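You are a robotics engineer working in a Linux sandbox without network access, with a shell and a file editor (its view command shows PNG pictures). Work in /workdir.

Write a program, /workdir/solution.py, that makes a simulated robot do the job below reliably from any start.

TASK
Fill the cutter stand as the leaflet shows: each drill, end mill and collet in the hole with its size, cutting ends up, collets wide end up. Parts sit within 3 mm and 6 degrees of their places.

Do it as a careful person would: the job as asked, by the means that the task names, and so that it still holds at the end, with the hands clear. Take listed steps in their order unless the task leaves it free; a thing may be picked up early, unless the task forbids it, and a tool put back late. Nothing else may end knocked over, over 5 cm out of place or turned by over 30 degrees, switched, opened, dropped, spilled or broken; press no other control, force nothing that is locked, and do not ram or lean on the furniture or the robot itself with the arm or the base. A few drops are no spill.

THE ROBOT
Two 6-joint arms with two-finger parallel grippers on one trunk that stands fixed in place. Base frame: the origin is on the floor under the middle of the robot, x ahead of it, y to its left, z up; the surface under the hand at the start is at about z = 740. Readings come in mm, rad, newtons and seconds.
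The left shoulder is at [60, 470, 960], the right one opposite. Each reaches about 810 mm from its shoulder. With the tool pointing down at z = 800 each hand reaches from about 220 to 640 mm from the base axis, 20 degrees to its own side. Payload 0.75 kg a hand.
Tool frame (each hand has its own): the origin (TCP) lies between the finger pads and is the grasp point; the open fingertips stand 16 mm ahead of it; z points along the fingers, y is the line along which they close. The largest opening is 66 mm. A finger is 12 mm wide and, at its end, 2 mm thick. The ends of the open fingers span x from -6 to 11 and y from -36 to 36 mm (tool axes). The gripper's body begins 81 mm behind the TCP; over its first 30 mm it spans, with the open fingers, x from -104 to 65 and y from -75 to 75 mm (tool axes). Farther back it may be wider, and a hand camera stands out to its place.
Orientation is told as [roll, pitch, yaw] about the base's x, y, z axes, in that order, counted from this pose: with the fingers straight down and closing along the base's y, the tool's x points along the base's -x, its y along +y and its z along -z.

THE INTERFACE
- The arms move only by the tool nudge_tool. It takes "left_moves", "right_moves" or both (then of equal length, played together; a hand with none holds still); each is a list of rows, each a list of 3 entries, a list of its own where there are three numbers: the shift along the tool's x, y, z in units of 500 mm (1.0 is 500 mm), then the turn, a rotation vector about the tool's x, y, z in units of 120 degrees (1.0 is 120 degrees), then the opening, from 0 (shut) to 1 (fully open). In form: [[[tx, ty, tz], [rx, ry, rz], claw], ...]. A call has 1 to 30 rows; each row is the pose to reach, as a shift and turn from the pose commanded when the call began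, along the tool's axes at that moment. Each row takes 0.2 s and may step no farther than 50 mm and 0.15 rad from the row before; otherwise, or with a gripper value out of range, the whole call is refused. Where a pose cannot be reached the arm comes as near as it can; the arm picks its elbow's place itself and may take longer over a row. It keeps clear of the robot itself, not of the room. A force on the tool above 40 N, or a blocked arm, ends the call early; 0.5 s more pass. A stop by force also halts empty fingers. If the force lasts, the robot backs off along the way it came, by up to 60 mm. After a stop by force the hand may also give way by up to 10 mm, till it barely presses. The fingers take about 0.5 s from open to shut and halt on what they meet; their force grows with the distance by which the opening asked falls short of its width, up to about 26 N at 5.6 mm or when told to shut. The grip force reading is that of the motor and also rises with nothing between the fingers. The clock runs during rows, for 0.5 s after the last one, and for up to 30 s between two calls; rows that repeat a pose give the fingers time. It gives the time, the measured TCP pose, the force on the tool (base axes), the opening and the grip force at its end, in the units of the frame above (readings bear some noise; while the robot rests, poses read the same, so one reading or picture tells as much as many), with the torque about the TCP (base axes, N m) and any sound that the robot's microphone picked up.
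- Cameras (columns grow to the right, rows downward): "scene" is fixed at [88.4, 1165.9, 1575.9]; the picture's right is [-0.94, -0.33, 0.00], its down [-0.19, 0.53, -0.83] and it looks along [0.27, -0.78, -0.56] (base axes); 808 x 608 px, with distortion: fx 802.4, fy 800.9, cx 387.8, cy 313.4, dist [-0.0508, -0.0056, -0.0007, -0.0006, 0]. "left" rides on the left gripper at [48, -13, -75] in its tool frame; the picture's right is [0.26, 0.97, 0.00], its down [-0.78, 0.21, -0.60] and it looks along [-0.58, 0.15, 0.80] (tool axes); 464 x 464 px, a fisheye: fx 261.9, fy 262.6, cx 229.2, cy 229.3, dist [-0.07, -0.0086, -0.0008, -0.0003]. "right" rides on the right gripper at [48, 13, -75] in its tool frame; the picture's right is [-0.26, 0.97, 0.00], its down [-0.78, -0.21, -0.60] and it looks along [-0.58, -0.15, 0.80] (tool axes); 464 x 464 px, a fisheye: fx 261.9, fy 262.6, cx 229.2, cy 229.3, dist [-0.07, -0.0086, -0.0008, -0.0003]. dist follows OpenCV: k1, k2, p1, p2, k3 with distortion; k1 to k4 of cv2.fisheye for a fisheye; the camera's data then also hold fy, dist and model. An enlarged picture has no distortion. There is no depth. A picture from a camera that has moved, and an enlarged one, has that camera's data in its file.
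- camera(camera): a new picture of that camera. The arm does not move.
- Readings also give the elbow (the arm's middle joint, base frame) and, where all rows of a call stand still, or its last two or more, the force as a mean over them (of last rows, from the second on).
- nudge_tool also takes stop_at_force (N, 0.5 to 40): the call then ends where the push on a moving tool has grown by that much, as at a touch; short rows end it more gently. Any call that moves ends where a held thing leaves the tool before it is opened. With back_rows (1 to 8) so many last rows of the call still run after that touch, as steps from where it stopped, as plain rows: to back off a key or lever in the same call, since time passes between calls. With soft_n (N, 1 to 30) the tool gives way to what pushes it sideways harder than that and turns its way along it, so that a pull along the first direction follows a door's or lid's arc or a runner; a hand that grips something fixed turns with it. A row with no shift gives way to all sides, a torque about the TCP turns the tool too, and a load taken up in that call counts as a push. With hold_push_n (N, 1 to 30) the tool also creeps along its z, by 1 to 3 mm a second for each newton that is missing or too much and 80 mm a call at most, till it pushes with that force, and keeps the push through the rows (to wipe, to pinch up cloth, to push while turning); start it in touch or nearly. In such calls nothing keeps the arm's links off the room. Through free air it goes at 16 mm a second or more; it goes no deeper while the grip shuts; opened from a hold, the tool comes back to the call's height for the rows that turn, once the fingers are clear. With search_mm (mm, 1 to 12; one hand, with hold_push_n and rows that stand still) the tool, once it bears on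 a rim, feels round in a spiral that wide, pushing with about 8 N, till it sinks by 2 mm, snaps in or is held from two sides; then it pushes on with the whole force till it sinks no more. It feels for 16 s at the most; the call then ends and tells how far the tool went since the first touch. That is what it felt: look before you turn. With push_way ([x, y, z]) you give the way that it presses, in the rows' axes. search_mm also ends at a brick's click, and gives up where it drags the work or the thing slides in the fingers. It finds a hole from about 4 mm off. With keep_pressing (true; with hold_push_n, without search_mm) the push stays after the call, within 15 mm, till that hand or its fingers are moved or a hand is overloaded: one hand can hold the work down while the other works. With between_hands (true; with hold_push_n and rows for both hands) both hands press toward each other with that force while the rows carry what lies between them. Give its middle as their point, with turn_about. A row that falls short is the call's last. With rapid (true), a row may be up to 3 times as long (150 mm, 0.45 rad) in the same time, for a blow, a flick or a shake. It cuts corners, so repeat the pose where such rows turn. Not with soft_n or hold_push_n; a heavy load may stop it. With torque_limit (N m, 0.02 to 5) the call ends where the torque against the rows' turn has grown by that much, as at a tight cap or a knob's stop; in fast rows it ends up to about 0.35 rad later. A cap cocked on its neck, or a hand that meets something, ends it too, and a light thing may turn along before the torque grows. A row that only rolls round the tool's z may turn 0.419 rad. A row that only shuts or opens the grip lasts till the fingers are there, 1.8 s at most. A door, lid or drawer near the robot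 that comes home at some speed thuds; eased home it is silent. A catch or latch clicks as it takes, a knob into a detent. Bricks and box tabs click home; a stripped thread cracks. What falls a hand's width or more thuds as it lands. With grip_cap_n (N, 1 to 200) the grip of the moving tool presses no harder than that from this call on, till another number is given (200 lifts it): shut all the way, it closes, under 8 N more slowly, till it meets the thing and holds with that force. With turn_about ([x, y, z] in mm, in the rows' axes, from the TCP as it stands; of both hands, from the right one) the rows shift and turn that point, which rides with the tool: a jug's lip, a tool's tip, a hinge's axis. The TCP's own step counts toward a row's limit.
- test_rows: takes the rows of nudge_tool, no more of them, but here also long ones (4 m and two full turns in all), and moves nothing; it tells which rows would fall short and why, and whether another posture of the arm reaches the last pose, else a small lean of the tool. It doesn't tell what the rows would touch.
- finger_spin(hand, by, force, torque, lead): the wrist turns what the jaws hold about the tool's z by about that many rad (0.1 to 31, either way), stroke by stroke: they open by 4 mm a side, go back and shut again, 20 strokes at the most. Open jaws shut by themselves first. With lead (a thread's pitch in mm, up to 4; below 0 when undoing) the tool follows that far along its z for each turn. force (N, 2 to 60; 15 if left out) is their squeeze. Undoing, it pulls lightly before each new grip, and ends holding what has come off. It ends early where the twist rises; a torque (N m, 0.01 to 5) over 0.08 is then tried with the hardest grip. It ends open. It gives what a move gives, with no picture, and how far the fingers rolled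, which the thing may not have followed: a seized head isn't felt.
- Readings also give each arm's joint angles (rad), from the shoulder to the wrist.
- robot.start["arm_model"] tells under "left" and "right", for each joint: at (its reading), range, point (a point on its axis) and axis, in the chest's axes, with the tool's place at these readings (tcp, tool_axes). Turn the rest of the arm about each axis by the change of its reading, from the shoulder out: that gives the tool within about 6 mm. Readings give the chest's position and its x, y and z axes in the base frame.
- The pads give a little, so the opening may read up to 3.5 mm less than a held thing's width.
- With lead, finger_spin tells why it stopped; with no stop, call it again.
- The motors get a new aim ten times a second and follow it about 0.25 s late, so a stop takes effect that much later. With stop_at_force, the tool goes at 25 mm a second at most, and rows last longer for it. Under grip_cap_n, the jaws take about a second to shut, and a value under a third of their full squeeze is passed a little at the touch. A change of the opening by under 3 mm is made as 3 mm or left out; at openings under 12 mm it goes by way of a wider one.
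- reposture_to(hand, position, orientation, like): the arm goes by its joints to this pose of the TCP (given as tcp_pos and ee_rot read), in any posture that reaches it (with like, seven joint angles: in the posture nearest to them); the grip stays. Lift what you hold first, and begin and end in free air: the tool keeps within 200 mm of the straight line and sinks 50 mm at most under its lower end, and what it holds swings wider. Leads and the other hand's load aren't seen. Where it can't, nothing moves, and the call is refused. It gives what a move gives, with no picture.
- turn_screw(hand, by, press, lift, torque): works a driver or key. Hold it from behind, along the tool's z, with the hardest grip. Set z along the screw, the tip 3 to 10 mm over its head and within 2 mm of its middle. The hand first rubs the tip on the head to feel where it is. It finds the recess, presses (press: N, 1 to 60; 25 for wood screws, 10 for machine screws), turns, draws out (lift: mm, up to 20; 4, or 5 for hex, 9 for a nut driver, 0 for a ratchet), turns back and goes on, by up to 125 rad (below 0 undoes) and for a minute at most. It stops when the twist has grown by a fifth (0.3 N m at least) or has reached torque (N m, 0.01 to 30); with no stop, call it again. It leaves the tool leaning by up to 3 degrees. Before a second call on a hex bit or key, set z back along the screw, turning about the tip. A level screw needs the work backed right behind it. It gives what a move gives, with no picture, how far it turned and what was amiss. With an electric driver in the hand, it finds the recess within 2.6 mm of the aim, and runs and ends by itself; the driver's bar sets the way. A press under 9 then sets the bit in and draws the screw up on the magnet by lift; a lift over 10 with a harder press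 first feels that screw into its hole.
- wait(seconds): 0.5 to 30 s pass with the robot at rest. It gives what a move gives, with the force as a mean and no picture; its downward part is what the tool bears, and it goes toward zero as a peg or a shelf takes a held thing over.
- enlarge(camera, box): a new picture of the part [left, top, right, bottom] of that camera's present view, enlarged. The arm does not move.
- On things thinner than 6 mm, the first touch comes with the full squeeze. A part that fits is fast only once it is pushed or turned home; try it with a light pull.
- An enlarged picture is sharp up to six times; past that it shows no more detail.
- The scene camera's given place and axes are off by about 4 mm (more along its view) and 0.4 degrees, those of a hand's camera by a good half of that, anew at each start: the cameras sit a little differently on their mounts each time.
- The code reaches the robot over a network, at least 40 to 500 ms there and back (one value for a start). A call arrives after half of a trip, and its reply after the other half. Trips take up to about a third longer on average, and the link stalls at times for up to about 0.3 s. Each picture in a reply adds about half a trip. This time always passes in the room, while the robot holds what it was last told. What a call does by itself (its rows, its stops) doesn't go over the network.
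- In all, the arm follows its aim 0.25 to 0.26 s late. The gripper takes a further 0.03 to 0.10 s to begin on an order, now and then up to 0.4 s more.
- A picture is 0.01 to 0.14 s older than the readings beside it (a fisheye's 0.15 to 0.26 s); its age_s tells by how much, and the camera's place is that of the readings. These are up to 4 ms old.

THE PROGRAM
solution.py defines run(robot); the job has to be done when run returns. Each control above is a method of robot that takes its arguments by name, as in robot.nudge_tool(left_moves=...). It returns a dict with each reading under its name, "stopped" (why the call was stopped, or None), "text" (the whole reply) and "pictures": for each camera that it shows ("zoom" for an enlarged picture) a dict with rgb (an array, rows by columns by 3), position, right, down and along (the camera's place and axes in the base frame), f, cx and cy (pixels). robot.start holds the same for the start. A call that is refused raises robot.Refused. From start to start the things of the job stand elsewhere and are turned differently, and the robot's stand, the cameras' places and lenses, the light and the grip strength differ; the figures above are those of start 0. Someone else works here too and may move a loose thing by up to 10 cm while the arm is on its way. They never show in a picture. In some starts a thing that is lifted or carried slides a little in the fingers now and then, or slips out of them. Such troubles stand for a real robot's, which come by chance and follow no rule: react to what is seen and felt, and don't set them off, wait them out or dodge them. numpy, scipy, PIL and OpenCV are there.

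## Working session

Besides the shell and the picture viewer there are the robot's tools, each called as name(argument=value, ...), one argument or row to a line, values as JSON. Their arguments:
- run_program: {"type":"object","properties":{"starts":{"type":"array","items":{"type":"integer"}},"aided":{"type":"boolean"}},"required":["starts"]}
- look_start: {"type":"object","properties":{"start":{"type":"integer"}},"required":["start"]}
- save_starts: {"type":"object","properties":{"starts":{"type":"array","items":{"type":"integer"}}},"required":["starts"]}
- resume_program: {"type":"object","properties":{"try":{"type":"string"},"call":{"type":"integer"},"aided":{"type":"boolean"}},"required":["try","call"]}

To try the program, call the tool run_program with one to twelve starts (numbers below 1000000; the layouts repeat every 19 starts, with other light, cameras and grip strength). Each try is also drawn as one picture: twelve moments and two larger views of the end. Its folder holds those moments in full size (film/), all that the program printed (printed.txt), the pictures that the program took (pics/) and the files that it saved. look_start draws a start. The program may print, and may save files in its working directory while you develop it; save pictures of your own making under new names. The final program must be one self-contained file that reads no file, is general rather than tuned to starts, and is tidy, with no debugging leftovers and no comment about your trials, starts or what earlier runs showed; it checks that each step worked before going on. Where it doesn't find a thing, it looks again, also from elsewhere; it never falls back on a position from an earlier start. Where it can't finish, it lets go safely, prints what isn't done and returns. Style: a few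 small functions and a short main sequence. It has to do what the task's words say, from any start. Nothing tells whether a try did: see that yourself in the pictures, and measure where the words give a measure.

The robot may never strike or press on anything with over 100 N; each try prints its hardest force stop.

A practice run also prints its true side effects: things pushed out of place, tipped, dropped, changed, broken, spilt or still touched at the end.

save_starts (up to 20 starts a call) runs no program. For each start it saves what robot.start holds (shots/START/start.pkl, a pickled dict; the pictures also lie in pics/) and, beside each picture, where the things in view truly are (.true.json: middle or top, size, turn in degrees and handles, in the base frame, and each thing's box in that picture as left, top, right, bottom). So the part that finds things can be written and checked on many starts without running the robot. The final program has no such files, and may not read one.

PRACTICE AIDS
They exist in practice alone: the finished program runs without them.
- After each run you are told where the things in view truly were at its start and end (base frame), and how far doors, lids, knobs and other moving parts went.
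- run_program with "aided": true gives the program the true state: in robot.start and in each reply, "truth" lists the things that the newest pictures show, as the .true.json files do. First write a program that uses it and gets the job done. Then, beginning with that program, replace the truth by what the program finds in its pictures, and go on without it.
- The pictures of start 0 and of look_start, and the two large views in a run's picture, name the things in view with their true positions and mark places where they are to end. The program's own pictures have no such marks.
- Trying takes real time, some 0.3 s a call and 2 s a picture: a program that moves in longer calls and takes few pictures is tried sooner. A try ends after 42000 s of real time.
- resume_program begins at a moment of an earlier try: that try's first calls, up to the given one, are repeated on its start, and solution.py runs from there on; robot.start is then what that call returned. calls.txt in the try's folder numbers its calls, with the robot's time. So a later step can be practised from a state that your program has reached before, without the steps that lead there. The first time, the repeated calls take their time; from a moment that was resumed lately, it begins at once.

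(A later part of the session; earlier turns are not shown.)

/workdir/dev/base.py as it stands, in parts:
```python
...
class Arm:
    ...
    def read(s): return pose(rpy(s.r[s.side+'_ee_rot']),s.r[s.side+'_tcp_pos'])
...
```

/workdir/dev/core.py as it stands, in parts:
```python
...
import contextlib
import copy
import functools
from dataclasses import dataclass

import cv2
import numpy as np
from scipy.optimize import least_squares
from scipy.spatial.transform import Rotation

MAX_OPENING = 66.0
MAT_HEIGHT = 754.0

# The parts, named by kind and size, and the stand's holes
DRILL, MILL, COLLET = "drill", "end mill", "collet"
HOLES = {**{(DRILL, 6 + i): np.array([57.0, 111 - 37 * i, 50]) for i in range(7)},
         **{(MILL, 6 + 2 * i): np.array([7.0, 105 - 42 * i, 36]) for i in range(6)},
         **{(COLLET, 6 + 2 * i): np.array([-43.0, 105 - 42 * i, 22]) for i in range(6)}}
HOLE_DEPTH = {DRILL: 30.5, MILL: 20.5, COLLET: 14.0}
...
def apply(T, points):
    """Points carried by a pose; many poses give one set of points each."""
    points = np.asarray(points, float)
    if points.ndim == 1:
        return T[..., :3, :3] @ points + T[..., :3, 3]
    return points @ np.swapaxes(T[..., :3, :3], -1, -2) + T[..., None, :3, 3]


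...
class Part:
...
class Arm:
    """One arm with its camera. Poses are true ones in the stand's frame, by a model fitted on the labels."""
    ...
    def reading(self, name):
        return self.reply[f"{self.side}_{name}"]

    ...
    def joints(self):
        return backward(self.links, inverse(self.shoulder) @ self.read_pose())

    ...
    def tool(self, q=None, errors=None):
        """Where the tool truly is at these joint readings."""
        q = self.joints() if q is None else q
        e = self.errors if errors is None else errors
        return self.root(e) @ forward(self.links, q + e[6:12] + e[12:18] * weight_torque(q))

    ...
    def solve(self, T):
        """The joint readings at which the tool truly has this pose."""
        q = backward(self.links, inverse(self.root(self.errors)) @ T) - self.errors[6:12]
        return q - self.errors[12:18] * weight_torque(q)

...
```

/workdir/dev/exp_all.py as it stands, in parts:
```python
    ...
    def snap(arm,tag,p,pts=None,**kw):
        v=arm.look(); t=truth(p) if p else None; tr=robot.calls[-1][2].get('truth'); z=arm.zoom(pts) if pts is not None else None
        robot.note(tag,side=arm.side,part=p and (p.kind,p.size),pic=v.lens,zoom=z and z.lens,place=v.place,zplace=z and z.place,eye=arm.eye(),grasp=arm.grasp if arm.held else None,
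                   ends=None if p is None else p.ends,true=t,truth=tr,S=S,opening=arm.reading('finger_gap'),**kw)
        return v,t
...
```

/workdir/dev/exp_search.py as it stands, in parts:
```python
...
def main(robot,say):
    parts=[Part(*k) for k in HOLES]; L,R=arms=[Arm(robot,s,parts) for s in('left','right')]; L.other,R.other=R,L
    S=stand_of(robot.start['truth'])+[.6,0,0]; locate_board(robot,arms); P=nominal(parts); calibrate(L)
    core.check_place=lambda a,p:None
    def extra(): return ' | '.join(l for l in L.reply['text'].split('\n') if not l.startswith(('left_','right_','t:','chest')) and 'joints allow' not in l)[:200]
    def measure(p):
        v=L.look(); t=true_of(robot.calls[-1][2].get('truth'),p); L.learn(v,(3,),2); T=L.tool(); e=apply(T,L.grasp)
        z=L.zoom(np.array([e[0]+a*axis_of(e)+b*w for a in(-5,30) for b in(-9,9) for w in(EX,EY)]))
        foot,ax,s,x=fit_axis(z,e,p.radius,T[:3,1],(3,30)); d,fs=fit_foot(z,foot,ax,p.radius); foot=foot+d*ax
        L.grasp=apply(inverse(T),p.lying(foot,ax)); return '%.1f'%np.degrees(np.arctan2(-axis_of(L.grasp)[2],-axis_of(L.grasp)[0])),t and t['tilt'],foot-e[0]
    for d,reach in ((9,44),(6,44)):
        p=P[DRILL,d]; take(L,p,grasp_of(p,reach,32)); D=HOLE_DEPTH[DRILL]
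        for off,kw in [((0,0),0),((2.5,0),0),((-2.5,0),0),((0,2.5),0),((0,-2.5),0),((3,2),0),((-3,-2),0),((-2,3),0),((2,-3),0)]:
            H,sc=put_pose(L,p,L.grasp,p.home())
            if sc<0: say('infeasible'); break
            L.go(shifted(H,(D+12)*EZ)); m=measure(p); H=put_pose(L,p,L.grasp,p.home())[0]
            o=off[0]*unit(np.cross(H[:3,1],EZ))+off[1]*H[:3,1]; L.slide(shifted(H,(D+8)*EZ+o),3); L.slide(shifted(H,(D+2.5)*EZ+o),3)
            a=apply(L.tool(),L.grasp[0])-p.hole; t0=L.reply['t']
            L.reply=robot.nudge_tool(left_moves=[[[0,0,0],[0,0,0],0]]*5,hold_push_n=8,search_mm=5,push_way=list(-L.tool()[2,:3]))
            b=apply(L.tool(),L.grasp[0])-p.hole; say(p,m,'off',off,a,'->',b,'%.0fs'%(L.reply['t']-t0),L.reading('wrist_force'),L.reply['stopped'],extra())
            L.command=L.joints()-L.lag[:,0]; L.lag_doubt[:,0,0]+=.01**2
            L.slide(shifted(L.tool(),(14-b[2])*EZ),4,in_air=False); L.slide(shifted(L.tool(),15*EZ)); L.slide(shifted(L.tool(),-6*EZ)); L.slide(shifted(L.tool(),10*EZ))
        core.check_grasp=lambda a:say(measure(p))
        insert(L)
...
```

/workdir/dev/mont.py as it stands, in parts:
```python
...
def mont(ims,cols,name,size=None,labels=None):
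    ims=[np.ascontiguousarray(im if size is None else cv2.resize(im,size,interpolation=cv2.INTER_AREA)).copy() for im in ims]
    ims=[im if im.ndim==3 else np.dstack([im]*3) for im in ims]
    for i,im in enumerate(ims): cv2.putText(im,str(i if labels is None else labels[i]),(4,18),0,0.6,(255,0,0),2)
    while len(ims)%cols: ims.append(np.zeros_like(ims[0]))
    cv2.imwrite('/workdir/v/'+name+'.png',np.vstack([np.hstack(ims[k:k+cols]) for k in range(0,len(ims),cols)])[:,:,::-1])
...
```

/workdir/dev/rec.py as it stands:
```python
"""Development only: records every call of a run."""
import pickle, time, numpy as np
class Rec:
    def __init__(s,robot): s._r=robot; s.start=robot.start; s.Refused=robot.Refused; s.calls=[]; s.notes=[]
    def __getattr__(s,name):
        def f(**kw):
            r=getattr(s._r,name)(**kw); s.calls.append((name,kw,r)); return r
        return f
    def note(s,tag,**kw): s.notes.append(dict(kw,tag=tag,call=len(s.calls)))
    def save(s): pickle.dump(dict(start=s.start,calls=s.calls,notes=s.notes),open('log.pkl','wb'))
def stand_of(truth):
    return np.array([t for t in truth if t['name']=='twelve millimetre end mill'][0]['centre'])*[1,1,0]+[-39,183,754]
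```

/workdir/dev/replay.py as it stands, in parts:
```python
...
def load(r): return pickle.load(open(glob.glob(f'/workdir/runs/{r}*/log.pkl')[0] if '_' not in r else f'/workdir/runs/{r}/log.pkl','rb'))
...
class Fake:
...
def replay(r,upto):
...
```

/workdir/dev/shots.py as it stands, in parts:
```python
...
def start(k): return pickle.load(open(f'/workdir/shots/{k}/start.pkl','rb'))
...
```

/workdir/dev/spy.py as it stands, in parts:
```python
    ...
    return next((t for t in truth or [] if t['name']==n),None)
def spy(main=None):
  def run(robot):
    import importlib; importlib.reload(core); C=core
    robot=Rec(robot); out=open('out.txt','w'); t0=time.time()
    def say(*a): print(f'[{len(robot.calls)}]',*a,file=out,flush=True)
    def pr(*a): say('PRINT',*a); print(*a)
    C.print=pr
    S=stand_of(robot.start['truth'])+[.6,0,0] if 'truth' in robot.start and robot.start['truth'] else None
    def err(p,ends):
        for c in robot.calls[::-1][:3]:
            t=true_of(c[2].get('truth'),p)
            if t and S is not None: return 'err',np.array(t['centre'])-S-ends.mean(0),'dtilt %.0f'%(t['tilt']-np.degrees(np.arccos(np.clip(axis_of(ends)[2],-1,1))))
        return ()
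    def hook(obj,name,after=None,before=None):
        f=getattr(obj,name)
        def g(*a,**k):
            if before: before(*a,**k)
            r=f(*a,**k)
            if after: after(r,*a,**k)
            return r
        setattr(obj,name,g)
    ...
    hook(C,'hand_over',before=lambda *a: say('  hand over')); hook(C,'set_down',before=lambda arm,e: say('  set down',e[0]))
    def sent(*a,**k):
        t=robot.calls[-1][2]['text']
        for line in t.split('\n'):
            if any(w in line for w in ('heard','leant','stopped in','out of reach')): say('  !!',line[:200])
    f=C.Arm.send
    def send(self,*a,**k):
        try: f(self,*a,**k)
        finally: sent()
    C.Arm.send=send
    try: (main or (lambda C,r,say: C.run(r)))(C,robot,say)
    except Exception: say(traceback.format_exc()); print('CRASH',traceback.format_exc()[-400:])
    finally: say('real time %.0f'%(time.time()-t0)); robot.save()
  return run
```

```bash
cd /workdir; f=runs/015_start4/out.txt; awk '/take l 8 mm drill/,/seated 8 mm drill/' $f | cut -c1-150; awk '/take . 6 mm end mill/,/seated 6 mm end/' $f | cut -c1-150;  awk '/take . 16 mm collet/,0' $f | cut -c1-220 | head -12; grep "real time" runs/015*/out.txt
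```

```text
[155] take l 8 mm drill [-96.8 283.9  17.5  20.2 284.2  17.5]
[161]   pre [0.8, 0.84] err [ 0.8 -0.5  0.6] dtilt -0
[164]   gap l 6.8
[171]   held l [0.89, 0.93, 0.83, 0.9] foot moved [-0.2 -0.3 -0.2] gap 6.8 err [ 0.5 -1.4 -0.5] dtilt -0
[174]   enter False 
[177]   held l [0.91, 0.91, 0.71, 0.71] foot moved [ 0.1 -0.   0.1] gap 6.8 err [ 0.8 -0.5  0.2] dtilt 0
[180]   enter False 
[183]   held l [0.9, 0.9, 0.72, 0.76] foot moved [0.  0.1 1.1] gap 6.8 err [ 0.5 -1.7  0.3] dtilt -1
[186]   enter False 
[189]   held l [0.91, 0.82, 0.85, 0.69] foot moved [ 0.9 -0.3 -2.6] gap 6.8 err [ 0.9 -0.5  0.6] dtilt -0
[192]   enter False 
[195]   held l [0.88, 0.77, 0.79, 0.69] foot moved [0.  0.1 0.6] gap 6.8 err [0.6 0.1 0.4] dtilt -0
[198]   enter False 
[201]   held l [0.89, 0.69, 0.82, 0.61] foot moved [ 0.2 -0.  -1. ] gap 6.8 err [ 0.7 -0.8  0.6] dtilt 0
[204]   enter False 
[207]   held l [0.89, 0.88, 0.69, 0.63] foot moved [0.  0.2 0.1] gap 6.8 err [ 0.5 -0.8 -0.2] dtilt 1
[210]   enter False 
[213]   held l [0.88, 0.91, 0.65, 0.65] foot moved [ 0.  -0.1 -0.5] gap 6.8 err [ 0.5 -1.1 -0.1] dtilt -0
[216]   enter False 
[216] PRINT Trouble: the 8 mm drill does not go into its hole
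[224]   held l [0.86, 0.95, 0.76, 0.85] foot moved [-0.1 -0.   0.7] gap 6.8 err [-0.  -0.7  0.4] dtilt 0
[227]   enter False 
[230]   held l [0.89, 0.88, 0.59, 0.55] foot moved [ 0.6  0.3 -1.3] gap 6.8 err [ 0.6 -1.7  0.8] dtilt 0
[233]   enter False 
[236]   held l [0.87, 0.77, 0.8, 0.72] foot moved [ 0.4 -0.3 -0.5] gap 6.8 err [ 0.1 -0.7  0.3] dtilt -0
[239]   enter False 
[242]   held l [0.87, 0.9, 0.66, 0.67] foot moved [-0.   0.1 -0.4] gap 6.8 err [0.4 0.  0.5] dtilt 0
[245]   enter False 
[248]   held l [0.89, 0.91, 0.71, 0.7] foot moved [-0.  -0.1 -0. ] gap 6.8 err [ 0.6 -0.4  0.6] dtilt 1
[251]   enter False 
[254]   held l [0.88, 0.75, 0.8, 0.73] foot moved [ 0.4  0.2 -0. ] gap 6.8 err [0.6 0.3 1.1] dtilt 1
[257]   enter False 
[260]   held l [0.86, 0.89, 0.66, 0.69] foot moved [-0.  -0.1 -1.3] gap 6.8 err [ 0.6 -0.3  1. ] dtilt 0
[263]   enter False 
[266]   held l [0.84, 0.84, 0.72, 0.75] foot moved [ 1.6  0.1 -4.2] gap 6.8 err [ 1.1 -0.3  0.2] dtilt 2
[269]   enter False 
[269] PRINT Trouble: the 8 mm drill does not go into its hole
[276]   held l [0.87, 0.87, 0.8, 0.91] foot moved [0.1 0.2 1.4] gap 6.8 err [ 1.3 -0.7  1.7] dtilt 1
[279]   enter False 
[282]   held l [0.86, 0.95, 0.82, 0.89] foot moved [ 0.  -0.1 -3.4] gap 6.8 err [ 0.4 -1.2  0.6] dtilt 0
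[285]   enter False 
[288]   held l [0.87, 0.96, 0.8, 0.92] foot moved [ 0.  -0.2  1.1] gap 6.8 err [ 0.1 -1.1  1. ] dtilt -1
[291]   enter False 
[294]   held l [0.85, 0.96, 0.8, 0.96] foot moved [ 0.6  0.6 -0.2] gap 6.8 err [ 0.6 -0.4  0.9] dtilt 3
[297]   enter False 
[300]   held l [0.87, 0.96, 0.79, 0.93] foot moved [-0.1 -0.2 -1.4] gap 6.8 err [ 1.  -0.8  1.3] dtilt 2
[303]   enter False 
[306]   held l [0.87, 0.96, 0.8, 0.96] foot moved [0.2 0.1 1.2] gap 6.8 err [ 1.2 -0.3  1.9] dtilt 2
[309]   enter False 
[312]   held l [0.88, 0.96, 0.79, 0.95] foot moved [-0.  -0.   0.4] gap 6.8 err [ 1.9 -0.9  1.6] dtilt 3
[315]   enter False 
[318]   held l [0.86, 0.96, 0.8, 0.94] foot moved [-0.1 -0.3 -1.8] gap 6.8 err [ 1.7 -0.2  1.1] dtilt 3
[321]   enter False 
[321] PRINT Trouble: the 8 mm drill does not go into its hole
[329]   held l [0.87, 0.95, 0.81, 0.95] foot moved [0.1 0.2 0.6] gap 6.8 err [ 0.9 -0.6  0.8] dtilt 2
[331]   enter True [ 2.1  0.2 -5.6]
[336]   seated 8 mm drill True [0.79] err [0.4 0.  0. ] dtilt 0
[656] take r 6 mm end mill [  10.6 -222.9   16.    67.6 -223.6   16. ]
[662]   pre [0.73, 0.75] err [-0.5  0.4  0.1] dtilt 0
[665]   gap r 4.9
[666]   hand over
[670]   held r [0.74, 0.88, 0.69, 0.81] foot moved [0.6 0.2 0.4] gap 4.9 err [0.3 0.2 0.7] dtilt 1
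[676]   gap l 4.9
[685]   held l [0.81, 0.81, 0.4, 0.28] foot moved [0. 0. 0.] gap 4.5 err [-7.  -0.8  2.7] dtilt 22
[687]   enter True [ 1.   2.8 -4.9]
[692]   seated 6 mm end mill True [] err [5.4 1.  4. ] dtilt 70
[842] take r 16 mm collet [-128.5 -275.3    0.  -128.5 -275.3   34. ]
[850]   collet 16 mm collet [-131.5 -275.3] [(np.float64(15.7), 0.96)] err [ 1.2 -0.1  0. ] dtilt 0
[850]   pre [] err [ 1.2 -0.1  0. ] dtilt 0
[851]   !! right hand out of reach, approached as far as the arm can: row 6 (row 6: the arm would meet the robot's body; short by 6.0 mm and 0.017 rad)
[851] PRINT Trouble: the right arm stopped: out of reach
[853] take r 16 mm collet [-130.8 -274.9    0.  -130.8 -274.9   34. ]
[859]   collet 16 mm collet [-131.3 -275.4] [(np.float64(15.7), 0.96)] err [1.3 0.1 0. ] dtilt 0
[859]   pre [] err [1.3 0.1 0. ] dtilt 0
[860]   !! right hand out of reach, approached as far as the arm can: row 3 (row 3: the arm would meet the robot's body; short by 4.0 mm and 0.0 rad)
[860] PRINT Trouble: the right arm stopped: out of reach
[862] take r 16 mm collet [-131.  -275.1    0.  -131.  -275.1   34. ]
[868]   collet 16 mm collet [-131.5 -275.1] [(np.float64(15.6), 0.96)] err [1.5 0.1 0. ] dtilt 0
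runs/015_start0/out.txt:[793] real time 1683
runs/015_start14/out.txt:[778] real time 1690
runs/015_start4/out.txt:[899] real time 1785
runs/015_start7/out.txt:[755] real time 1566
```

```bash
cd /workdir; grep -B6 -A12 "shut to 5.5" runs/015_start14/out.txt | cut -c1-150; grep -B4 -A10 "not where" runs/015_start7/out.txt | cut -c1-150; for s in 0 4 7 14; do echo; grep "enter\|seated" runs/015_start$s/out.txt | awk '{ if ($2=="enter") {n++; if ($3=="True") {r=$0; sub(/.*True/,"",r)}} else {printf "%s%s:%d %s | ",$3,substr($5,1,1),n,r; n=0}}'; done
```

```text
[124]   gap l 7.9
[131]   held l [0.92, 0.91, 0.9, 0.86] foot moved [0.2 1.3 0.9] gap 7.9 err [0.7 0.  0.9] dtilt 1
[133]   enter True [ 1.1 -0.1 -7.5]
[138]   seated 9 mm drill True [0.89] err [0.4 0.  0. ] dtilt 0
[138] take l 8 mm drill [-97.3 284.2  17.5  19.7 284.7  17.5]
[144]   pre [0.82, 0.86] err [ 0.6 -0.7  0.6] dtilt 0
[149] PRINT Trouble: the fingers shut to 5.5 mm on the 8 mm drill
[151] look [-38.2 283.7]
[157]   cutter 12 mm drill [-105.7  319.1   46.3  319.4] True dL -0.7 dw -1.6
[158]   cutter 11 mm drill [-101.9  248.1   37.1  249.3] True dL -1.8 dw -1.7
[159]   cutter 8 mm drill [-98.2 283.6  16.8 283.9] True dL -1.3 dw -1.5 err [ 0.2 -1.2  0.5] dtilt 0
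[160]   cutter 6 mm drill [-91.9 353.1  -0.9 353.4] True dL -1.4 dw -0.9 err [ 0.1 -1.4 -0. ] dtilt 0
[161]   cutter 10 mm drill [-100.7  177.2   31.3  178.6] True dL -1.4 dw -1.6 err [ 0.4 -0.2  0.1] dtilt 0
[162]   cutter 7 mm drill [-93.2 213.4   9.8 214.1] True dL -2.0 dw -1.6 err [ 0.3 -0.7  0.3] dtilt 0
[162] take l 8 mm drill [-98.3 283.8  17.5  18.7 284.6  17.5]
[166]   pre [0.82, 0.86] err [-0.1 -0.7  0.6] dtilt 0
[169]   gap l 6.9
[176]   held l [0.84, 0.93, 0.84, 0.94] foot moved [1.1 1.4 1.3] gap 6.9 err [-0.  -0.1  0.7] dtilt 0
[179]   enter False 
[690]   held r [] foot moved [0. 0. 0.] gap 24.4 err [ 0.5 -0.4  0.2] dtilt 4
[692]   enter True [ 0.7 -0.9 -7.5]
[698]   seated 12 mm collet True [] err [ 1.4 -1.   0. ] dtilt 0
[698] take r 14 mm collet [-125.  -119.3    0.  -125.  -119.3   34. ]
[703] PRINT Trouble: the 14 mm collet is not where it was
[705] look [-125.  -119.3]
[711]   collet 14 mm collet [-156.2 -126.5] [(np.float64(14.2), 0.97)] err [-0.5 -0.2  0. ] dtilt 0
[711] take r 14 mm collet [-156.2 -125.8    0.  -156.2 -125.8   34. ]
[717]   collet 14 mm collet [-158.2 -125.8] [(np.float64(13.8), 0.96)] err [ 0.8 -0.2  0. ] dtilt 0
[717]   pre [] err [ 0.8 -0.2  0. ] dtilt 0
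[720]   gap r 24.4
[725]   held r [] foot moved [0. 0. 0.] gap 24.4 err [ 1.9 -0.2  0.7] dtilt 2
[727]   enter True [-0.7  1.  -8.8]
[733]   seated 14 mm collet True [] err [ 1.4 -1.   0. ] dtilt 0
[733] take r 16 mm collet [-137.7 -385.7    0.  -137.7 -385.7   34. ]

9d:10  [ 0.9  0.1 -5.9] | 8d:2  [ 1.6 -0.2 -4.7] | 7d:2  [ 0.8 -0.1 -6.8] | 6d:1  [ 0.6  0.4 -5.5] | 12d:1  [ 1.4  0.5 -7.1] | 11d:2  [ 0.6  0.2 -6.6] | 10d:2  [ 1.1 -0.4 -8. ] | 16e:1  [ 0.1 -0.1 -8. ] | 14e:1  [-0.4  0.  -8.3] | 12e:1  [-0.   0.3 -6.4] | 10e:2  [-0.4  0.1 -7.9] | 8e:3  [ 1.   0.3 -5.9] | 6e:3  [ 1.2  0.1 -7.8] | 6c:1  [-0.4  0.4 -6.9] | 8c:1  [-0.4 -1.3 -6.9] | 10c:1  [-1.3 -0.9 -9.3] | 12c:1  [ 1.4 -1.2 -7.9] | 14c:1  [ 0.9  0.8 -4. ] | 16c:1  [-1.1  0.3 -8. ] | 
9d:1  [ 0.9  0.4 -5.7] | 8d:25  [ 2.1  0.2 -5.6] | 7d:1  [ 0.1  0.7 -7.1] | 6d:1  [ 2.2 -0.1 -6.5] | 12d:7  [ 3.9 -0.7 -6.8] | 11d:1  [ 1.  -0.2 -7.4] | 10d:2  [ 1.1  0.9 -8. ] | 16e:1  [ 1.   1.4 -6. ] | 14e:2  [ 1.2  0.4 -8.6] | 12e:2  [ 1.4 -1.3 -5.1] | 10e:1  [ 0.3  0.5 -6.6] | 8e:1  [-0.4  0.5 -7.7] | 6e:1  [ 1.   2.8 -4.9] | 6c:1  [ 0.9  0.6 -8.4] | 8c:1  [ 0.6  0.1 -8.2] | 10c:1  [-0.3 -0.3 -9.8] | 12c:1  [-0.8  1.6 -8. ] | 14c:1  [-0.4  0.1 -7.8] | 
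9d:1  [ 0.7 -0.  -6.9] | 8d:1  [ 1.  -0.4 -6.5] | 7d:1  [-0.2  0.5 -7.2] | 6d:4  [-0.  -0.1 -6.4] | 12d:10  [ 0.3  0.5 -7.7] | 11d:1  [ 0.9 -0.5 -6.3] | 10d:1  [-0.5 -0.1 -8. ] | 16e:2  [ 0.9 -0.6 -7. ] | 14e:1  [-0.2  0.4 -8.2] | 12e:1  [ 1.6  0.1 -6.3] | 10e:1  [ 0.4 -1.2 -7.3] | 8e:1  [-0.5 -0.6 -7.7] | 6e:1  [ 0.2 -0.3 -7.2] | 6c:1  [-0.8 -0.5 -9. ] | 8c:1  [-0.7 -1.2 -8.3] | 10c:1  [ 0.5  0.7 -5.5] | 12c:1  [ 0.7 -0.9 -7.5] | 14c:1  [-0.7  1.  -8.8] | 16c:1  [-0.7 -0.5 -9.3] | 
9d:1  [ 1.1 -0.1 -7.5] | 8d:2  [ 1.4  0.5 -4.4] | 7d:1  [-0.3  0.6 -7.2] | 6d:8  [-1.5  0.1 -8. ] | 12d:1  [ 0.2  0.7 -7.9] | 11d:1  [ 1.6 -0.5 -8.7] | 10d:2  [ 0.4  0.3 -8.3] | 16e:3  [ 1.  -0.1 -7.3] | 14e:1  [-1.4 -0.3 -8. ] | 12e:1  [ 0.5 -0.3 -6.4] | 10e:1  [-0.1 -0.3 -7.2] | 8e:4  [-0.9 -0.1 -7.6] | 6e:1  [ 0.5 -1.  -4.7] | 6c:1  [-0.7 -0.2 -7.4] | 8c:1  [-1.2 -0.3 -8.3] | 10c:1  [-0.7 -0.5 -9.4] | 12c:1  [-0.8  0.1 -7.8] | 14c:1  [-0.5 -0.9 -9.1] | 16c:1  [ 0.4  1.3 -5.5] | 
```

```bash
cd /workdir/dev; cat > t29.py <<'E'
from replay import *
L=load('015_start4'); N=[n for n in L['notes'] if n['tag']=='view']
sel=[n for n in N if 168<n['call']<200 and n['lens'].get('model')!='fisheye'][:4]+[n for n in N if 660<n['call']<693]
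print([(n['call'],n['ctx']) for n in sel])
mont([n['lens']['rgb'] for n in sel],4,'a',(440,440),[n['call'] for n in sel])
E
python3 t29.py
```

```text
[(171, ('check_grasp',)), (177, ('check_grasp',)), (183, ('check_grasp',)), (189, ('check_grasp',)), (662, ('check_place', ('end mill', 6))), (669, ('check_grasp',)), (670, ('check_grasp',)), (684, ('check_grasp',)), (685, ('check_grasp',)), (692, ('is_seated', ('end mill', 6)))]
```

View /workdir/v/a.png

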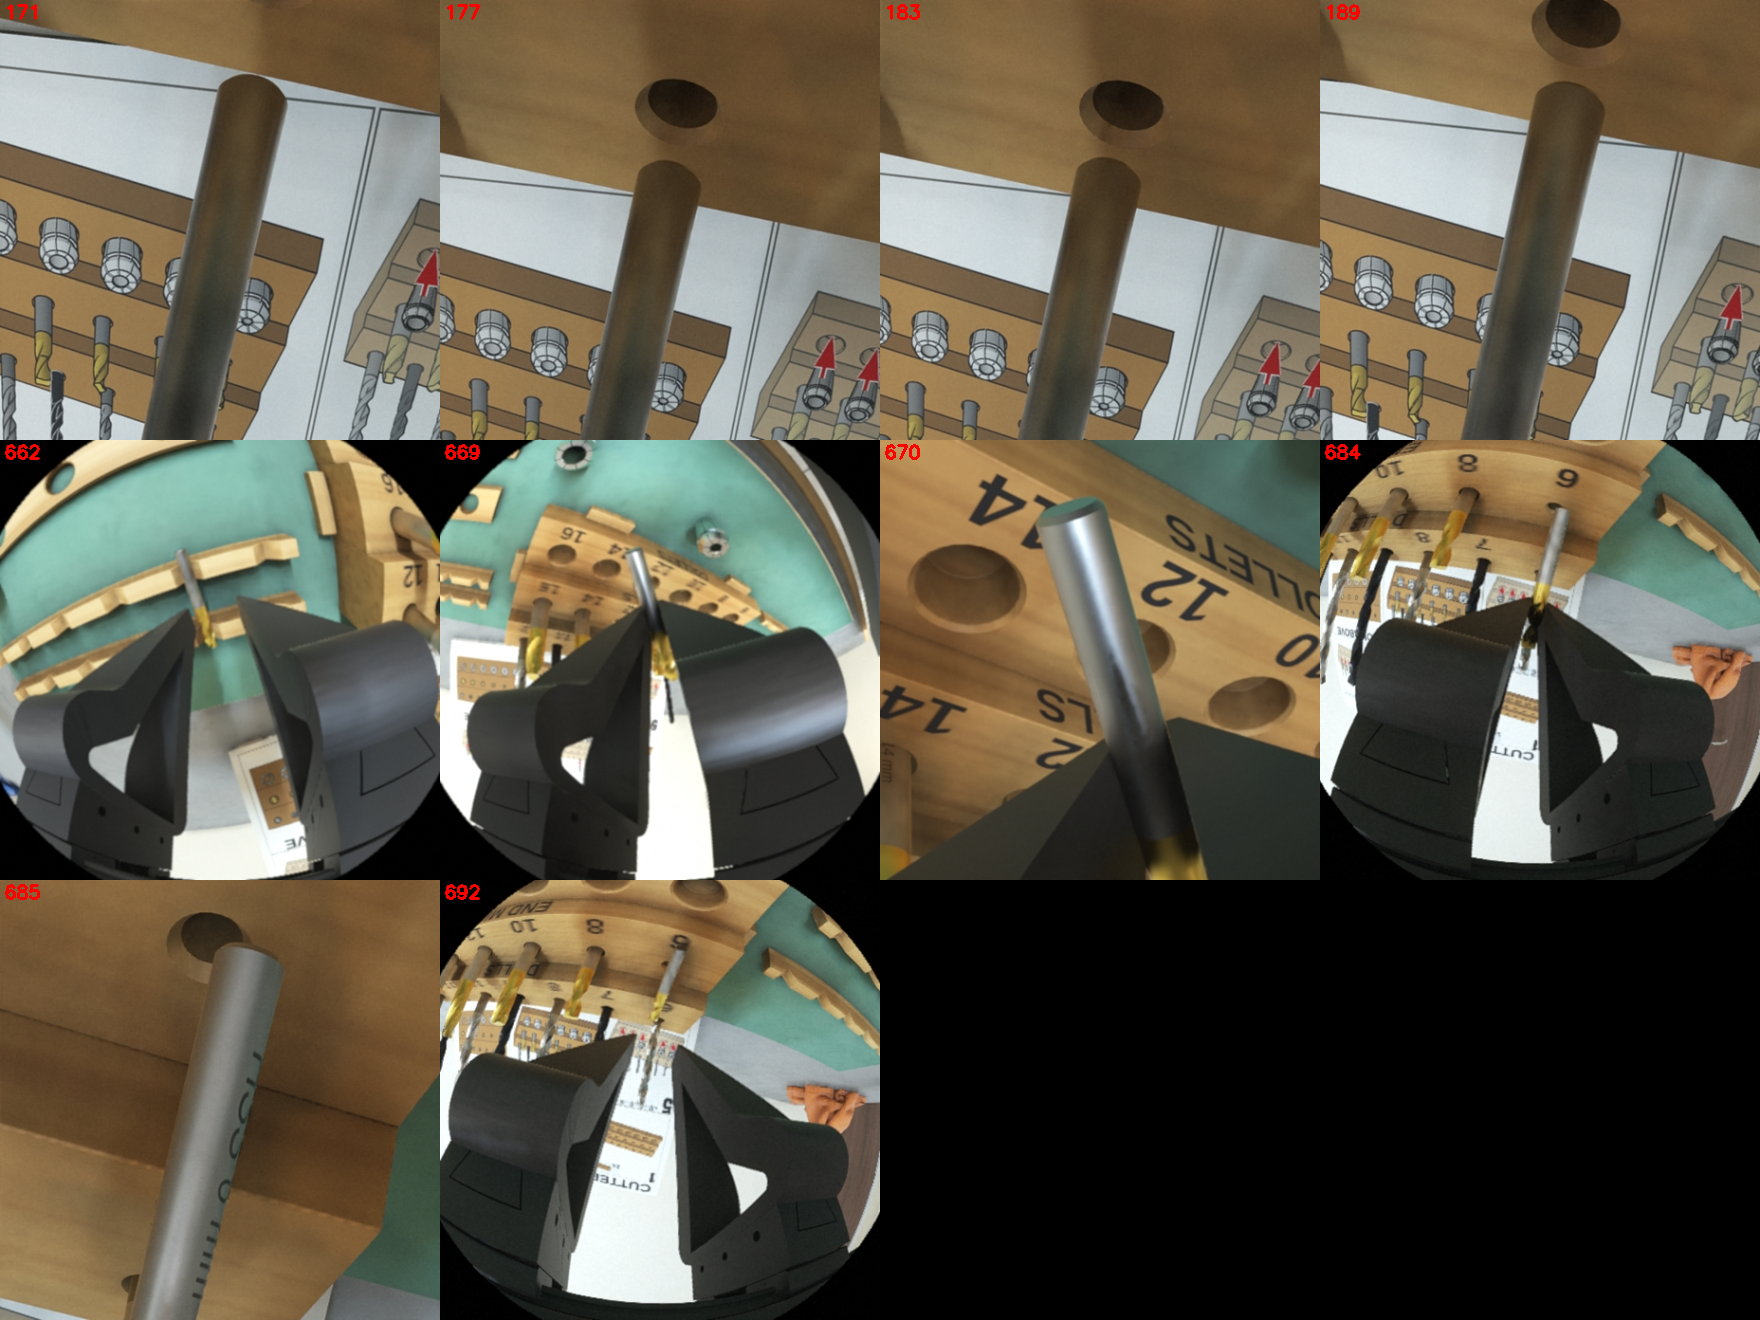

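```bash
cd /workdir/dev; cp core.py core015.py; cat > t30.py <<'E'
from replay import *
import sys
np.set_printoptions(precision=1,suppress=True,linewidth=220,sign=' ')
rows=[]; 
eh=core.enter_hole; sl=core.Arm.slide; cur=[]
def slide(self,T,*a,**k):
    q0=self.joints(); lag=self.lag.copy(); sl(self,T,*a,**k)
    cur.append(dict(T=T,got=self.tool(),q0=q0,q=self.joints(),qt=self.solve(T),lag=lag,force=np.array(self.reading('wrist_force')),call=self.robot.i))
def enter(arm,H):
    cur.clear(); T0=arm.tool(); r=eh(arm,H); p=arm.held
    rows.append(dict(part=(p.kind,p.size),ok=r,T0=T0,stages=list(cur),grasp=arm.grasp,hole=p.hole,side=arm.side)); return r
core.Arm.slide=slide; core.enter_hole=enter
replay(sys.argv[1],2000)
pickle.dump(rows,open(f'/tmp/att_{sys.argv[1]}.pkl','wb'))
E
(python3 t30.py 015_start0; python3 t30.py 015_start7) >/dev/null & (python3 t30.py 015_start4; python3 t30.py 015_start14) > /dev/null; wait; cat > t31.py <<'E'
from replay import *
np.set_printoptions(precision=1,suppress=True,linewidth=220,formatter={'float':lambda x:'%5.1f'%x})
import sys
for r in sys.argv[1:]:
  for a in pickle.load(open(f'/tmp/att_{r}.pkl','rb')):
    if a['part'][0]!=DRILL: continue
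    f=lambda T: apply(T,a['grasp'][0])-a['hole']; s=a['stages']
    print(s[0]['call'],a['part'][1],'OK ' if a['ok'] else 'no ','aim',f(s[0]['T'])[:2],'hover',f(a['T0']),'1',f(s[0]['got']),'2',f(s[1]['got']),'miss1',(s[0]['q']-s[0]['qt'])*1000,'F',s[1]['force'])
E
python3 t31.py 015_start4 015_start0
```

```text
149 9 OK  aim [  0.0  -0.0] hover [  4.5   1.2  13.5] 1 [  2.8   0.1   8.0] 2 [  0.9   0.4  -5.7] miss1 [  3.7  -1.2  -2.1   6.8  -2.6  -0.1] F [ -3.0   3.0   3.0]
172 8 no  aim [  0.0   0.0] hover [  0.5   1.6  12.0] 1 [  0.7  -0.4   5.8] 2 [  2.8  -2.8   0.0] miss1 [  1.9   1.2  -0.9   5.1  -2.0  -6.4] F [ -3.9   3.4   5.6]
178 8 no  aim [  0.0   0.0] hover [ -0.4   1.3   7.3] 1 [ -0.4  -1.1   5.2] 2 [  3.0  -3.8  -0.0] miss1 [  0.6   1.0  -0.3   6.3  -6.7   1.6] F [ -2.3   2.6   4.3]
184 8 no  aim [  1.3  -0.2] hover [  0.6   0.5   6.2] 1 [ -0.3   0.7   3.9] 2 [  3.4  -0.9  -1.2] miss1 [ -0.3   0.4   4.2  -1.5  -3.1   0.4] F [ -3.2   2.7   6.0]
190 8 no  aim [ -1.3   0.1] hover [ -1.6   1.5   8.0] 1 [ -0.1   1.2   6.0] 2 [  3.0  -3.4  -0.3] miss1 [  3.9  -0.6   2.2   6.5  -1.2  -7.7] F [  0.1  -0.2   2.3]
196 8 no  aim [  0.1   1.2] hover [  0.0  -0.7   8.1] 1 [  0.5  -1.9   8.1] 2 [  2.1  -2.1  -0.5] miss1 [ -3.0  -0.1  -7.4  -2.5   0.1   4.0] F [ -4.2   4.3   6.2]
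202 8 no  aim [ -0.1  -1.2] hover [ -1.2   3.1   5.9] 1 [ -0.2  -1.8   5.7] 2 [  2.8  -3.7  -0.4] miss1 [ -1.4   2.0  -2.3  -0.1   0.3   7.9] F [ -4.5   5.3   5.2]
208 8 no  aim [  2.5  -0.2] hover [ -0.5  -0.1   7.7] 1 [  2.9   0.7   6.1] 2 [  6.0  -2.5  -0.5] miss1 [  1.3  -0.4   4.8  11.2   2.1  -6.9] F [ -1.1  -0.1   3.7]
214 8 no  aim [ -2.5   0.2] hover [  1.7   0.3   7.6] 1 [ -1.2  -2.5   7.5] 2 [ -0.6   0.8  -2.2] miss1 [ -2.2   3.7 -12.1  -6.6   2.6   8.3] F [ -1.0   4.1   3.0]
225 8 no  aim [  0.0   0.0] hover [  0.9   1.2  12.1] 1 [  0.1   1.9   6.6] 2 [  2.1  -0.6  -1.7] miss1 [  2.8  -5.0   7.5   5.4  -2.2  -1.1] F [ -1.9   1.0   4.7]
231 8 no  aim [  0.0   0.0] hover [ -1.0   1.6   6.7] 1 [  0.5   1.2   0.9] 2 [  1.7  -0.7  -1.6] miss1 [  3.0  11.1  -4.9  -3.2  -4.3   6.9] F [ -1.7   2.0   2.1]
237 8 no  aim [  1.3   0.0] hover [ -1.4  -1.3   9.2] 1 [  1.5   1.2   6.4] 2 [  3.8  -3.1  -0.7] miss1 [  1.3  -2.3   7.2  11.4   0.9  -5.5] F [  0.2  -0.3   3.6]
243 8 no  aim [ -1.3   0.0] hover [  0.4   0.5   8.0] 1 [ -0.9  -2.2   8.5] 2 [  0.8  -2.3  -0.4] miss1 [ -1.0  -3.2  -5.4  -3.2  -2.6   7.4] F [ -2.2   3.5   5.9]
249 8 no  aim [  0.0   1.2] hover [ -1.9   0.3   7.9] 1 [ -0.8   0.7   5.6] 2 [  2.3  -0.5  -1.1] miss1 [ -0.8  -1.0   2.4   2.0  -3.1  -1.3] F [ -2.1   2.7   3.2]
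255 8 no  aim [  0.0  -1.2] hover [ -0.7   1.3   8.4] 1 [  1.3  -2.8   8.3] 2 [  1.8  -3.4  -0.9] miss1 [  1.4  -2.3  -5.2   0.1  -3.5   5.0] F [ -0.2   1.2   3.8]
261 8 no  aim [  2.5   0.0] hover [ -2.7   0.4   8.5] 1 [  1.5   1.0   6.6] 2 [  6.3  -0.3  -2.0] miss1 [ -2.6  -2.1   2.0  -6.3   5.7   3.7] F [ -2.6   5.3   5.3]
267 8 no  aim [ -2.5   0.2] hover [ -2.4   1.1   6.5] 1 [ -3.6   0.6   5.0] 2 [  0.8  -2.8  -0.8] miss1 [ -2.0   0.6   0.7  -6.4   0.3   1.2] F [ -2.4   3.7   5.7]
277 8 no  aim [  0.0   0.0] hover [  0.8  -0.3   7.8] 1 [  0.8   1.1   6.7] 2 [  3.1  -1.0  -1.9] miss1 [  2.0  -1.6   3.0   3.4   2.7  -7.0] F [ -1.5   0.8   3.8]
283 8 no  aim [  0.0   0.0] hover [ -2.8  -0.0  11.0] 1 [  0.9  -1.4   8.0] 2 [  2.3  -3.3  -0.5] miss1 [  0.6  -1.7  -2.1   5.3   0.5  -3.2] F [ -0.8   2.4   2.9]
289 8 no  aim [  1.3  -0.1] hover [  1.0   0.9   7.5] 1 [  1.5   1.7   5.4] 2 [  4.2  -1.8  -0.8] miss1 [  2.1  -0.6   2.7  -1.7   0.3  -0.1] F [  0.5  -2.4   1.5]
295 8 no  aim [ -1.3   0.1] hover [  1.3  -0.4   9.7] 1 [ -1.5  -1.0   4.5] 2 [ -0.0  -1.9  -1.4] miss1 [ -1.3   5.2  -2.5   3.1   1.2  -3.4] F [ -1.9   3.2   4.4]
301 8 no  aim [  0.1   1.2] hover [ -2.9   0.8  10.2] 1 [ -0.1   0.4   7.0] 2 [  1.6  -1.5  -1.1] miss1 [ -1.0  -2.7  -1.5  -2.9  -3.2   6.0] F [ -0.7   1.4   3.7]
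307 8 no  aim [ -0.1  -1.2] hover [  0.6   0.4   9.7] 1 [ -0.7  -1.8   6.0] 2 [  2.3  -3.2  -1.2] miss1 [ -1.1  -0.7   1.2   2.1  -1.1   0.2] F [ -1.3   3.0   3.5]
313 8 no  aim [  2.5  -0.2] hover [  0.2  -0.2   9.9] 1 [  2.5  -1.6   8.1] 2 [  5.3  -3.4  -1.3] miss1 [ -2.4  -1.6  -1.2   2.7   3.9   2.4] F [ -0.4   0.3   3.1]
319 8 no  aim [ -2.5   0.2] hover [  0.6  -0.1   9.4] 1 [ -1.5   1.0   5.6] 2 [ -0.1  -1.3  -1.1] miss1 [  2.8   1.6  -0.7   2.1  -0.2  -1.5] F [ -1.6   4.3   4.1]
330 8 OK  aim [  0.0   0.0] hover [  1.1   0.9  12.7] 1 [  0.4  -0.1   6.9] 2 [  2.1   0.2  -5.6] miss1 [ -0.3  -0.2  -0.4   2.0   2.8   1.9] F [  1.8  -1.4   0.5]
352 7 OK  aim [ -0.0   0.0] hover [  0.3   2.6  10.3] 1 [  0.7  -0.0   6.6] 2 [  0.1   0.7  -7.1] miss1 [ -0.6   0.8  -1.6   1.9   3.6   0.2] F [ -0.3   2.4  -0.1]
373 6 OK  aim [  0.0   0.0] hover [  2.5  -1.3  12.8] 1 [ -0.3   2.2   6.0] 2 [  2.2  -0.1  -6.5] miss1 [  2.5  -3.3   5.1   0.1   0.0  -0.1] F [  3.5  -3.2  -3.0]
394 12 no  aim [  0.0   0.0] hover [  1.8   3.1   7.6] 1 [  0.6   0.5   5.4] 2 [  1.3  -0.2  -3.0] miss1 [  0.4   1.4   0.6   4.5  -0.4  -0.1] F [ -1.1   2.5   1.6]
400 12 no  aim [ -0.0   0.0] hover [  0.2   0.9   5.0] 1 [ -0.8   0.1   6.6] 2 [  2.3  -0.3  -2.0] miss1 [ -1.7  -1.2  -0.4  -2.5   4.7   0.1] F [ -3.2   5.5   0.2]
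406 12 no  aim [  1.3  -0.3] hover [ -1.4   1.1   4.4] 1 [  1.0   0.3   3.6] 2 [  2.5  -1.9  -0.7] miss1 [ -0.6   3.4   2.0   5.0  -0.2  -3.3] F [ -1.6   3.7   2.6]
412 12 no  aim [ -1.3   0.3] hover [  0.7   1.7   5.2] 1 [ -2.0   0.8   3.9] 2 [  0.8  -1.1  -1.2] miss1 [  0.8   1.1   2.9  -3.7  -5.0   8.0] F [ -6.8  10.5   0.5]
418 12 no  aim [  0.3   1.2] hover [ -1.8   1.5   7.6] 1 [  1.4   1.4   7.9] 2 [  3.9   0.1  -0.8] miss1 [  2.4  -0.8  -7.3 -12.9   3.8  14.7] F [ -2.8   6.5   1.9]
424 12 no  aim [ -0.3  -1.2] hover [ -1.0   3.3   3.8] 1 [  2.0  -0.7   8.1] 2 [  1.6  -2.2  -0.8] miss1 [  3.1  -0.4  -5.4  -2.2   1.3   8.6] F [ -5.1   9.0   3.2]
430 12 OK  aim [  2.4  -0.6] hover [ -1.7   0.9   6.0] 1 [  2.0  -0.4   7.3] 2 [  3.9  -0.7  -6.8] miss1 [ -1.2  -4.5   5.8   6.6  -0.4  -5.1] F [ -5.1  11.2  -0.6]
451 11 OK  aim [  0.0   0.0] hover [ -0.1   0.3   9.9] 1 [  0.2  -0.6   6.1] 2 [  1.0  -0.2  -7.4] miss1 [  2.6  -1.5   0.8   3.1  -8.9   0.2] F [  2.7  -4.4  -0.1]
472 10 no  aim [  0.0   0.0] hover [  2.9   2.5   9.2] 1 [ -0.2  -0.5   5.7] 2 [  2.3  -1.8  -1.8] miss1 [ -1.0   1.6  -1.6  -0.5   1.2  -2.1] F [ -1.5   0.8   2.8]
478 10 OK  aim [  0.0   0.0] hover [ -1.1   0.3   7.8] 1 [  0.8   0.9   4.7] 2 [  1.1   0.9  -8.0] miss1 [  2.3   2.5  -2.0  -2.6  -1.3   5.6] F [ -1.1   1.9   0.3]
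139 9 no  aim [  0.0   0.0] hover [  2.5   1.0  14.3] 1 [  0.7   0.1   6.3] 2 [  2.4  -1.9  -0.3] miss1 [  1.6   0.7  -4.1  -6.5  -1.5  10.2] F [ -3.5   4.3   4.0]
145 9 no  aim [  0.0   0.0] hover [ -0.0   1.4   4.5] 1 [ -1.2   2.5   2.4] 2 [  2.8  -0.9  -1.8] miss1 [  1.0   2.5   6.9   3.5   1.3  -5.8] F [ -1.7   1.1   4.8]
151 9 no  aim [  1.3   0.0] hover [ -0.6   0.1   5.9] 1 [  2.7  -0.9   8.5] 2 [  3.7  -0.8  -1.8] miss1 [  1.2  -2.5  -2.1   3.3  -2.8  -0.8] F [ -0.5  -0.2   2.2]
157 9 no  aim [ -1.3  -0.0] hover [ -0.5   1.1   4.1] 1 [ -1.1  -0.2   4.3] 2 [  1.0  -0.4  -1.3] miss1 [  1.3   3.0  -0.0   2.7  -5.1  -0.6] F [ -0.2   1.3   2.5]
163 9 no  aim [  0.0   1.2] hover [ -3.3   2.7   5.5] 1 [ -0.2   0.8   6.8] 2 [  1.7  -1.3  -0.7] miss1 [  0.3  -2.3   0.2  -4.0  -2.6   5.8] F [  0.6  -1.0   2.1]
169 9 no  aim [  0.0  -1.2] hover [ -1.7   1.5   6.7] 1 [  1.4  -0.7   7.8] 2 [  2.2  -3.5  -0.1] miss1 [  2.7  -2.0  -3.2  -5.0  -0.6   4.1] F [ -1.1  -0.2   3.0]
175 9 no  aim [  2.5   0.0] hover [ -0.9  -0.1   5.3] 1 [  2.8  -2.5   7.3] 2 [  4.4  -1.4  -0.7] miss1 [ -3.0   0.3  -1.1  11.6  -0.3 -11.5] F [ -1.3   0.6   3.5]
181 9 no  aim [ -2.5  -0.0] hover [ -0.5   1.4   5.4] 1 [ -1.7   1.0   5.5] 2 [ -0.8  -0.9  -0.6] miss1 [  1.7   1.6   0.3   5.4   0.1  -1.7] F [ -2.8   3.4   2.8]
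192 9 no  aim [  0.0   0.0] hover [ -0.8  -0.5  12.2] 1 [ -0.9   0.4   5.2] 2 [  2.4  -1.2  -0.7] miss1 [ -1.5   0.7  -0.3  -6.7   2.9   8.4] F [  0.9  -1.3   1.9]
198 9 OK  aim [  0.0   0.0] hover [ -1.8   0.6   5.8] 1 [  0.2   1.1   6.4] 2 [  0.9   0.1  -5.9] miss1 [  0.2  -1.3   3.6   6.7   3.8  -8.1] F [ -1.5   0.7   0.6]
221 8 no  aim [  0.0   0.0] hover [ -1.8   2.2   8.5] 1 [  1.5  -0.4  11.2] 2 [  3.3  -0.6   0.3] miss1 [  0.2  -7.6  -1.9  -2.2   2.2   4.9] F [ -3.3   2.1   3.1]
227 8 OK  aim [  0.0   0.0] hover [ -1.7   1.6   7.9] 1 [ -0.2  -0.6   8.8] 2 [  1.6  -0.2  -4.7] miss1 [ -4.3  -3.8  -0.7  -9.3   8.7   5.9] F [  1.0  -2.7   1.0]
250 7 no  aim [  0.0   0.0] hover [ -0.4   0.0   8.4] 1 [ -0.4  -1.0   8.3] 2 [  2.1  -0.8  -0.2] miss1 [ -1.0  -5.5   1.2  -2.2  -2.4   4.0] F [  1.4  -1.8   2.0]
256 7 OK  aim [  0.0   0.0] hover [ -0.8   0.3  11.1] 1 [ -0.5   1.6   7.6] 2 [  0.8  -0.1  -6.8] miss1 [  3.3  -8.0   9.1   9.9  -4.1  -6.8] F [  0.5   0.1  -0.1]
277 6 OK  aim [  0.0   0.0] hover [  0.5  -0.8  13.0] 1 [ -1.8   2.2   6.0] 2 [  0.6   0.4  -5.5] miss1 [  0.4  -4.6   3.4 -22.6   1.5  24.1] F [  0.3  -0.7   0.2]
299 12 OK  aim [  0.0   0.0] hover [  2.2  -0.3  10.6] 1 [ -0.3   1.9   4.3] 2 [  1.4   0.5  -7.1] miss1 [  1.0  -0.2   4.5  -0.1  -0.4   7.4] F [ -1.4   1.5  -0.8]
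320 11 no  aim [  0.0   0.0] hover [  0.6  -0.1   8.9] 1 [ -0.5  -0.3   6.5] 2 [  1.8  -0.5  -1.2] miss1 [ -0.8  -1.6   0.6  -1.8  -1.4   5.7] F [ -2.5   1.7   1.8]
326 11 OK  aim [  0.0   0.0] hover [ -3.1   1.5   5.1] 1 [  1.0   1.5   5.7] 2 [  0.6   0.2  -6.6] miss1 [  2.2   0.4   2.0   6.8   1.4  -3.4] F [  0.1   0.9  -1.5]
347 10 no  aim [  0.0   0.0] hover [  0.3   1.0  12.0] 1 [  0.1   0.4   5.4] 2 [  2.6  -0.6  -1.6] miss1 [  0.2   1.6  -1.3  -1.0   0.5   5.0] F [  0.0   1.2   2.8]
353 10 OK  aim [  0.0   0.0] hover [ -0.9   0.3   6.8] 1 [  0.7  -0.1   6.1] 2 [  1.1  -0.4  -8.0] miss1 [  0.7   1.4  -2.1   1.9  -0.1  -0.7] F [  0.6  -2.7   0.1]
```

```bash
cd /workdir/dev; python3 - <<'E'
s=open('spy.py').read()
s=s.replace("def spy(main=None):","""import copy
def snapshot(arms):
    parts=arms[0].parts
    return copy.deepcopy(dict(parts=[dict(p.__dict__) for p in parts],arms=[dict({k:v for k,v in a.__dict__.items() if k not in('robot','parts','other','held','reply')},held=None if a.held is None else parts.index(a.held)) for a in arms]))
def restore(C,robot,snap):
    parts=[C.Part(d['kind'],d['size']) for d in snap['parts']]
    for p,d in zip(parts,snap['parts']): p.__dict__.update(copy.deepcopy(d))
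    arms=[C.Arm(robot,s,parts) for s in('left','right')]; arms[0].other,arms[1].other=arms[::-1]
    for a,d in zip(arms,snap['arms']): a.__dict__.update(copy.deepcopy(d)); a.held=None if d['held'] is None else parts[d['held']]
    return arms,parts
def resumed(run,call,main):
    def m(C,robot,say):
        L=pickle.load(open(f'/workdir/runs/{run}/snaps.pkl','rb')); robot.start=L['start']
        arms,parts=restore(C,robot,L['snaps'][call]); arms[0].reply=arms[1].reply=robot.wait(seconds=.5)
        main(C,robot,say,arms,parts)
    return spy(m,run)
def spy(main=None,source=None):""")
s=s.replace("""    S=stand_of(robot.start['truth'])+[.6,0,0] if 'truth' in robot.start and robot.start['truth'] else None
""","""    start=pickle.load(open(f'/workdir/runs/{source}/snaps.pkl','rb'))['start'] if source else robot.start; snaps={}
    S=stand_of(start['truth'])+[.6,0,0] if start.get('truth') else None
""")
s=s.replace("    def sent(","""    for name in ('step_home','step_aside'): hook(C,name,before=lambda arms,p: snaps.update({len(robot.calls):snapshot(arms)}))
    def sent(""")
s=s.replace("robot.save()","robot.save(); pickle.dump(dict(start=start,snaps=snaps),open('snaps.pkl','wb'))")
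open('spy.py','w').write(s)
E
cat > mksnaps.py <<'E'
import sys,os,shutil
from replay import Fake,load,End
import spy
r=sys.argv[1]; os.makedirs('/tmp/w'+r,exist_ok=True); os.chdir('/tmp/w'+r)
try: spy.spy()(Fake(load(r),5000))
except End: pass
shutil.copy('snaps.pkl',f'/workdir/runs/{r}/snaps.pkl')
import pickle; print(list(pickle.load(open('snaps.pkl','rb'))['snaps']))
E
(python3 mksnaps.py 015_start4 | tail -1; python3 mksnaps.py 015_start7|tail -1) & (python3 mksnaps.py 015_start0|tail -1;python3 mksnaps.py 015_start14|tail -1); wait; sed -n 160,175p ../runs/015_start4/calls.txt | cut -c1-150; head -3 ../runs/015_start4/calls.txt | cut -c1-150
```

```text
[123, 132, 186, 204, 214, 233, 243, 262, 271, 283, 293, 305, 314, 332, 341, 359, 369, 383, 397, 407, 422, 436, 446, 458, 471, 481, 496, 516, 526, 540, 564, 574, 589, 605, 630, 640, 652, 663, 667, 677, 689, 699, 711, 722, 726, 736, 748, 758, 770, 780]
[119, 128, 132, 142, 155, 165, 219, 271, 324, 336, 346, 358, 367, 379, 388, 436, 445, 457, 466, 484, 494, 507, 517, 536, 545, 560, 580, 590, 605, 619, 629, 642, 656, 666, 679, 692, 704, 709, 720, 732, 743, 748, 760, 772, 782, 794, 806, 818, 829, 842, 853, 862, 871, 879, 888]
[116, 125, 138, 151, 162, 170, 189, 198, 211, 221, 276, 285, 297, 306, 318, 327, 345, 355, 367, 392, 402, 415, 429, 439, 453, 467, 477, 490, 504, 514, 529, 559, 568, 583, 597, 608, 612, 623, 635, 645, 649, 659, 671, 681, 693, 703, 707, 718, 730, 740, 752, 763]
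[119, 128, 141, 151, 164, 174, 187, 196, 226, 235, 287, 304, 313, 325, 334, 346, 356, 371, 390, 400, 415, 427, 437, 452, 466, 476, 491, 505, 515, 528, 541, 551, 566, 580, 590, 594, 604, 616, 627, 631, 641, 653, 664, 676, 686, 698, 705, 711, 721, 733, 743]
160 331.6 s wait
161 331.7 s camera
162 334.4 s nudge_tool
163 336.7 s nudge_tool
164 338.3 s nudge_tool
165 341.3 s nudge_tool
166 343.3 s nudge_tool
167 349.9 s nudge_tool
168 352.3 s nudge_tool
169 353.4 s wait
170 353.4 s camera
171 353.6 s enlarge
172 355.9 s nudge_tool
173 358.7 s nudge_tool
174 361.1 s nudge_tool
175 362.2 s wait
1 3.8 s nudge_tool
2 8.4 s nudge_tool
3 8.4 s camera
```

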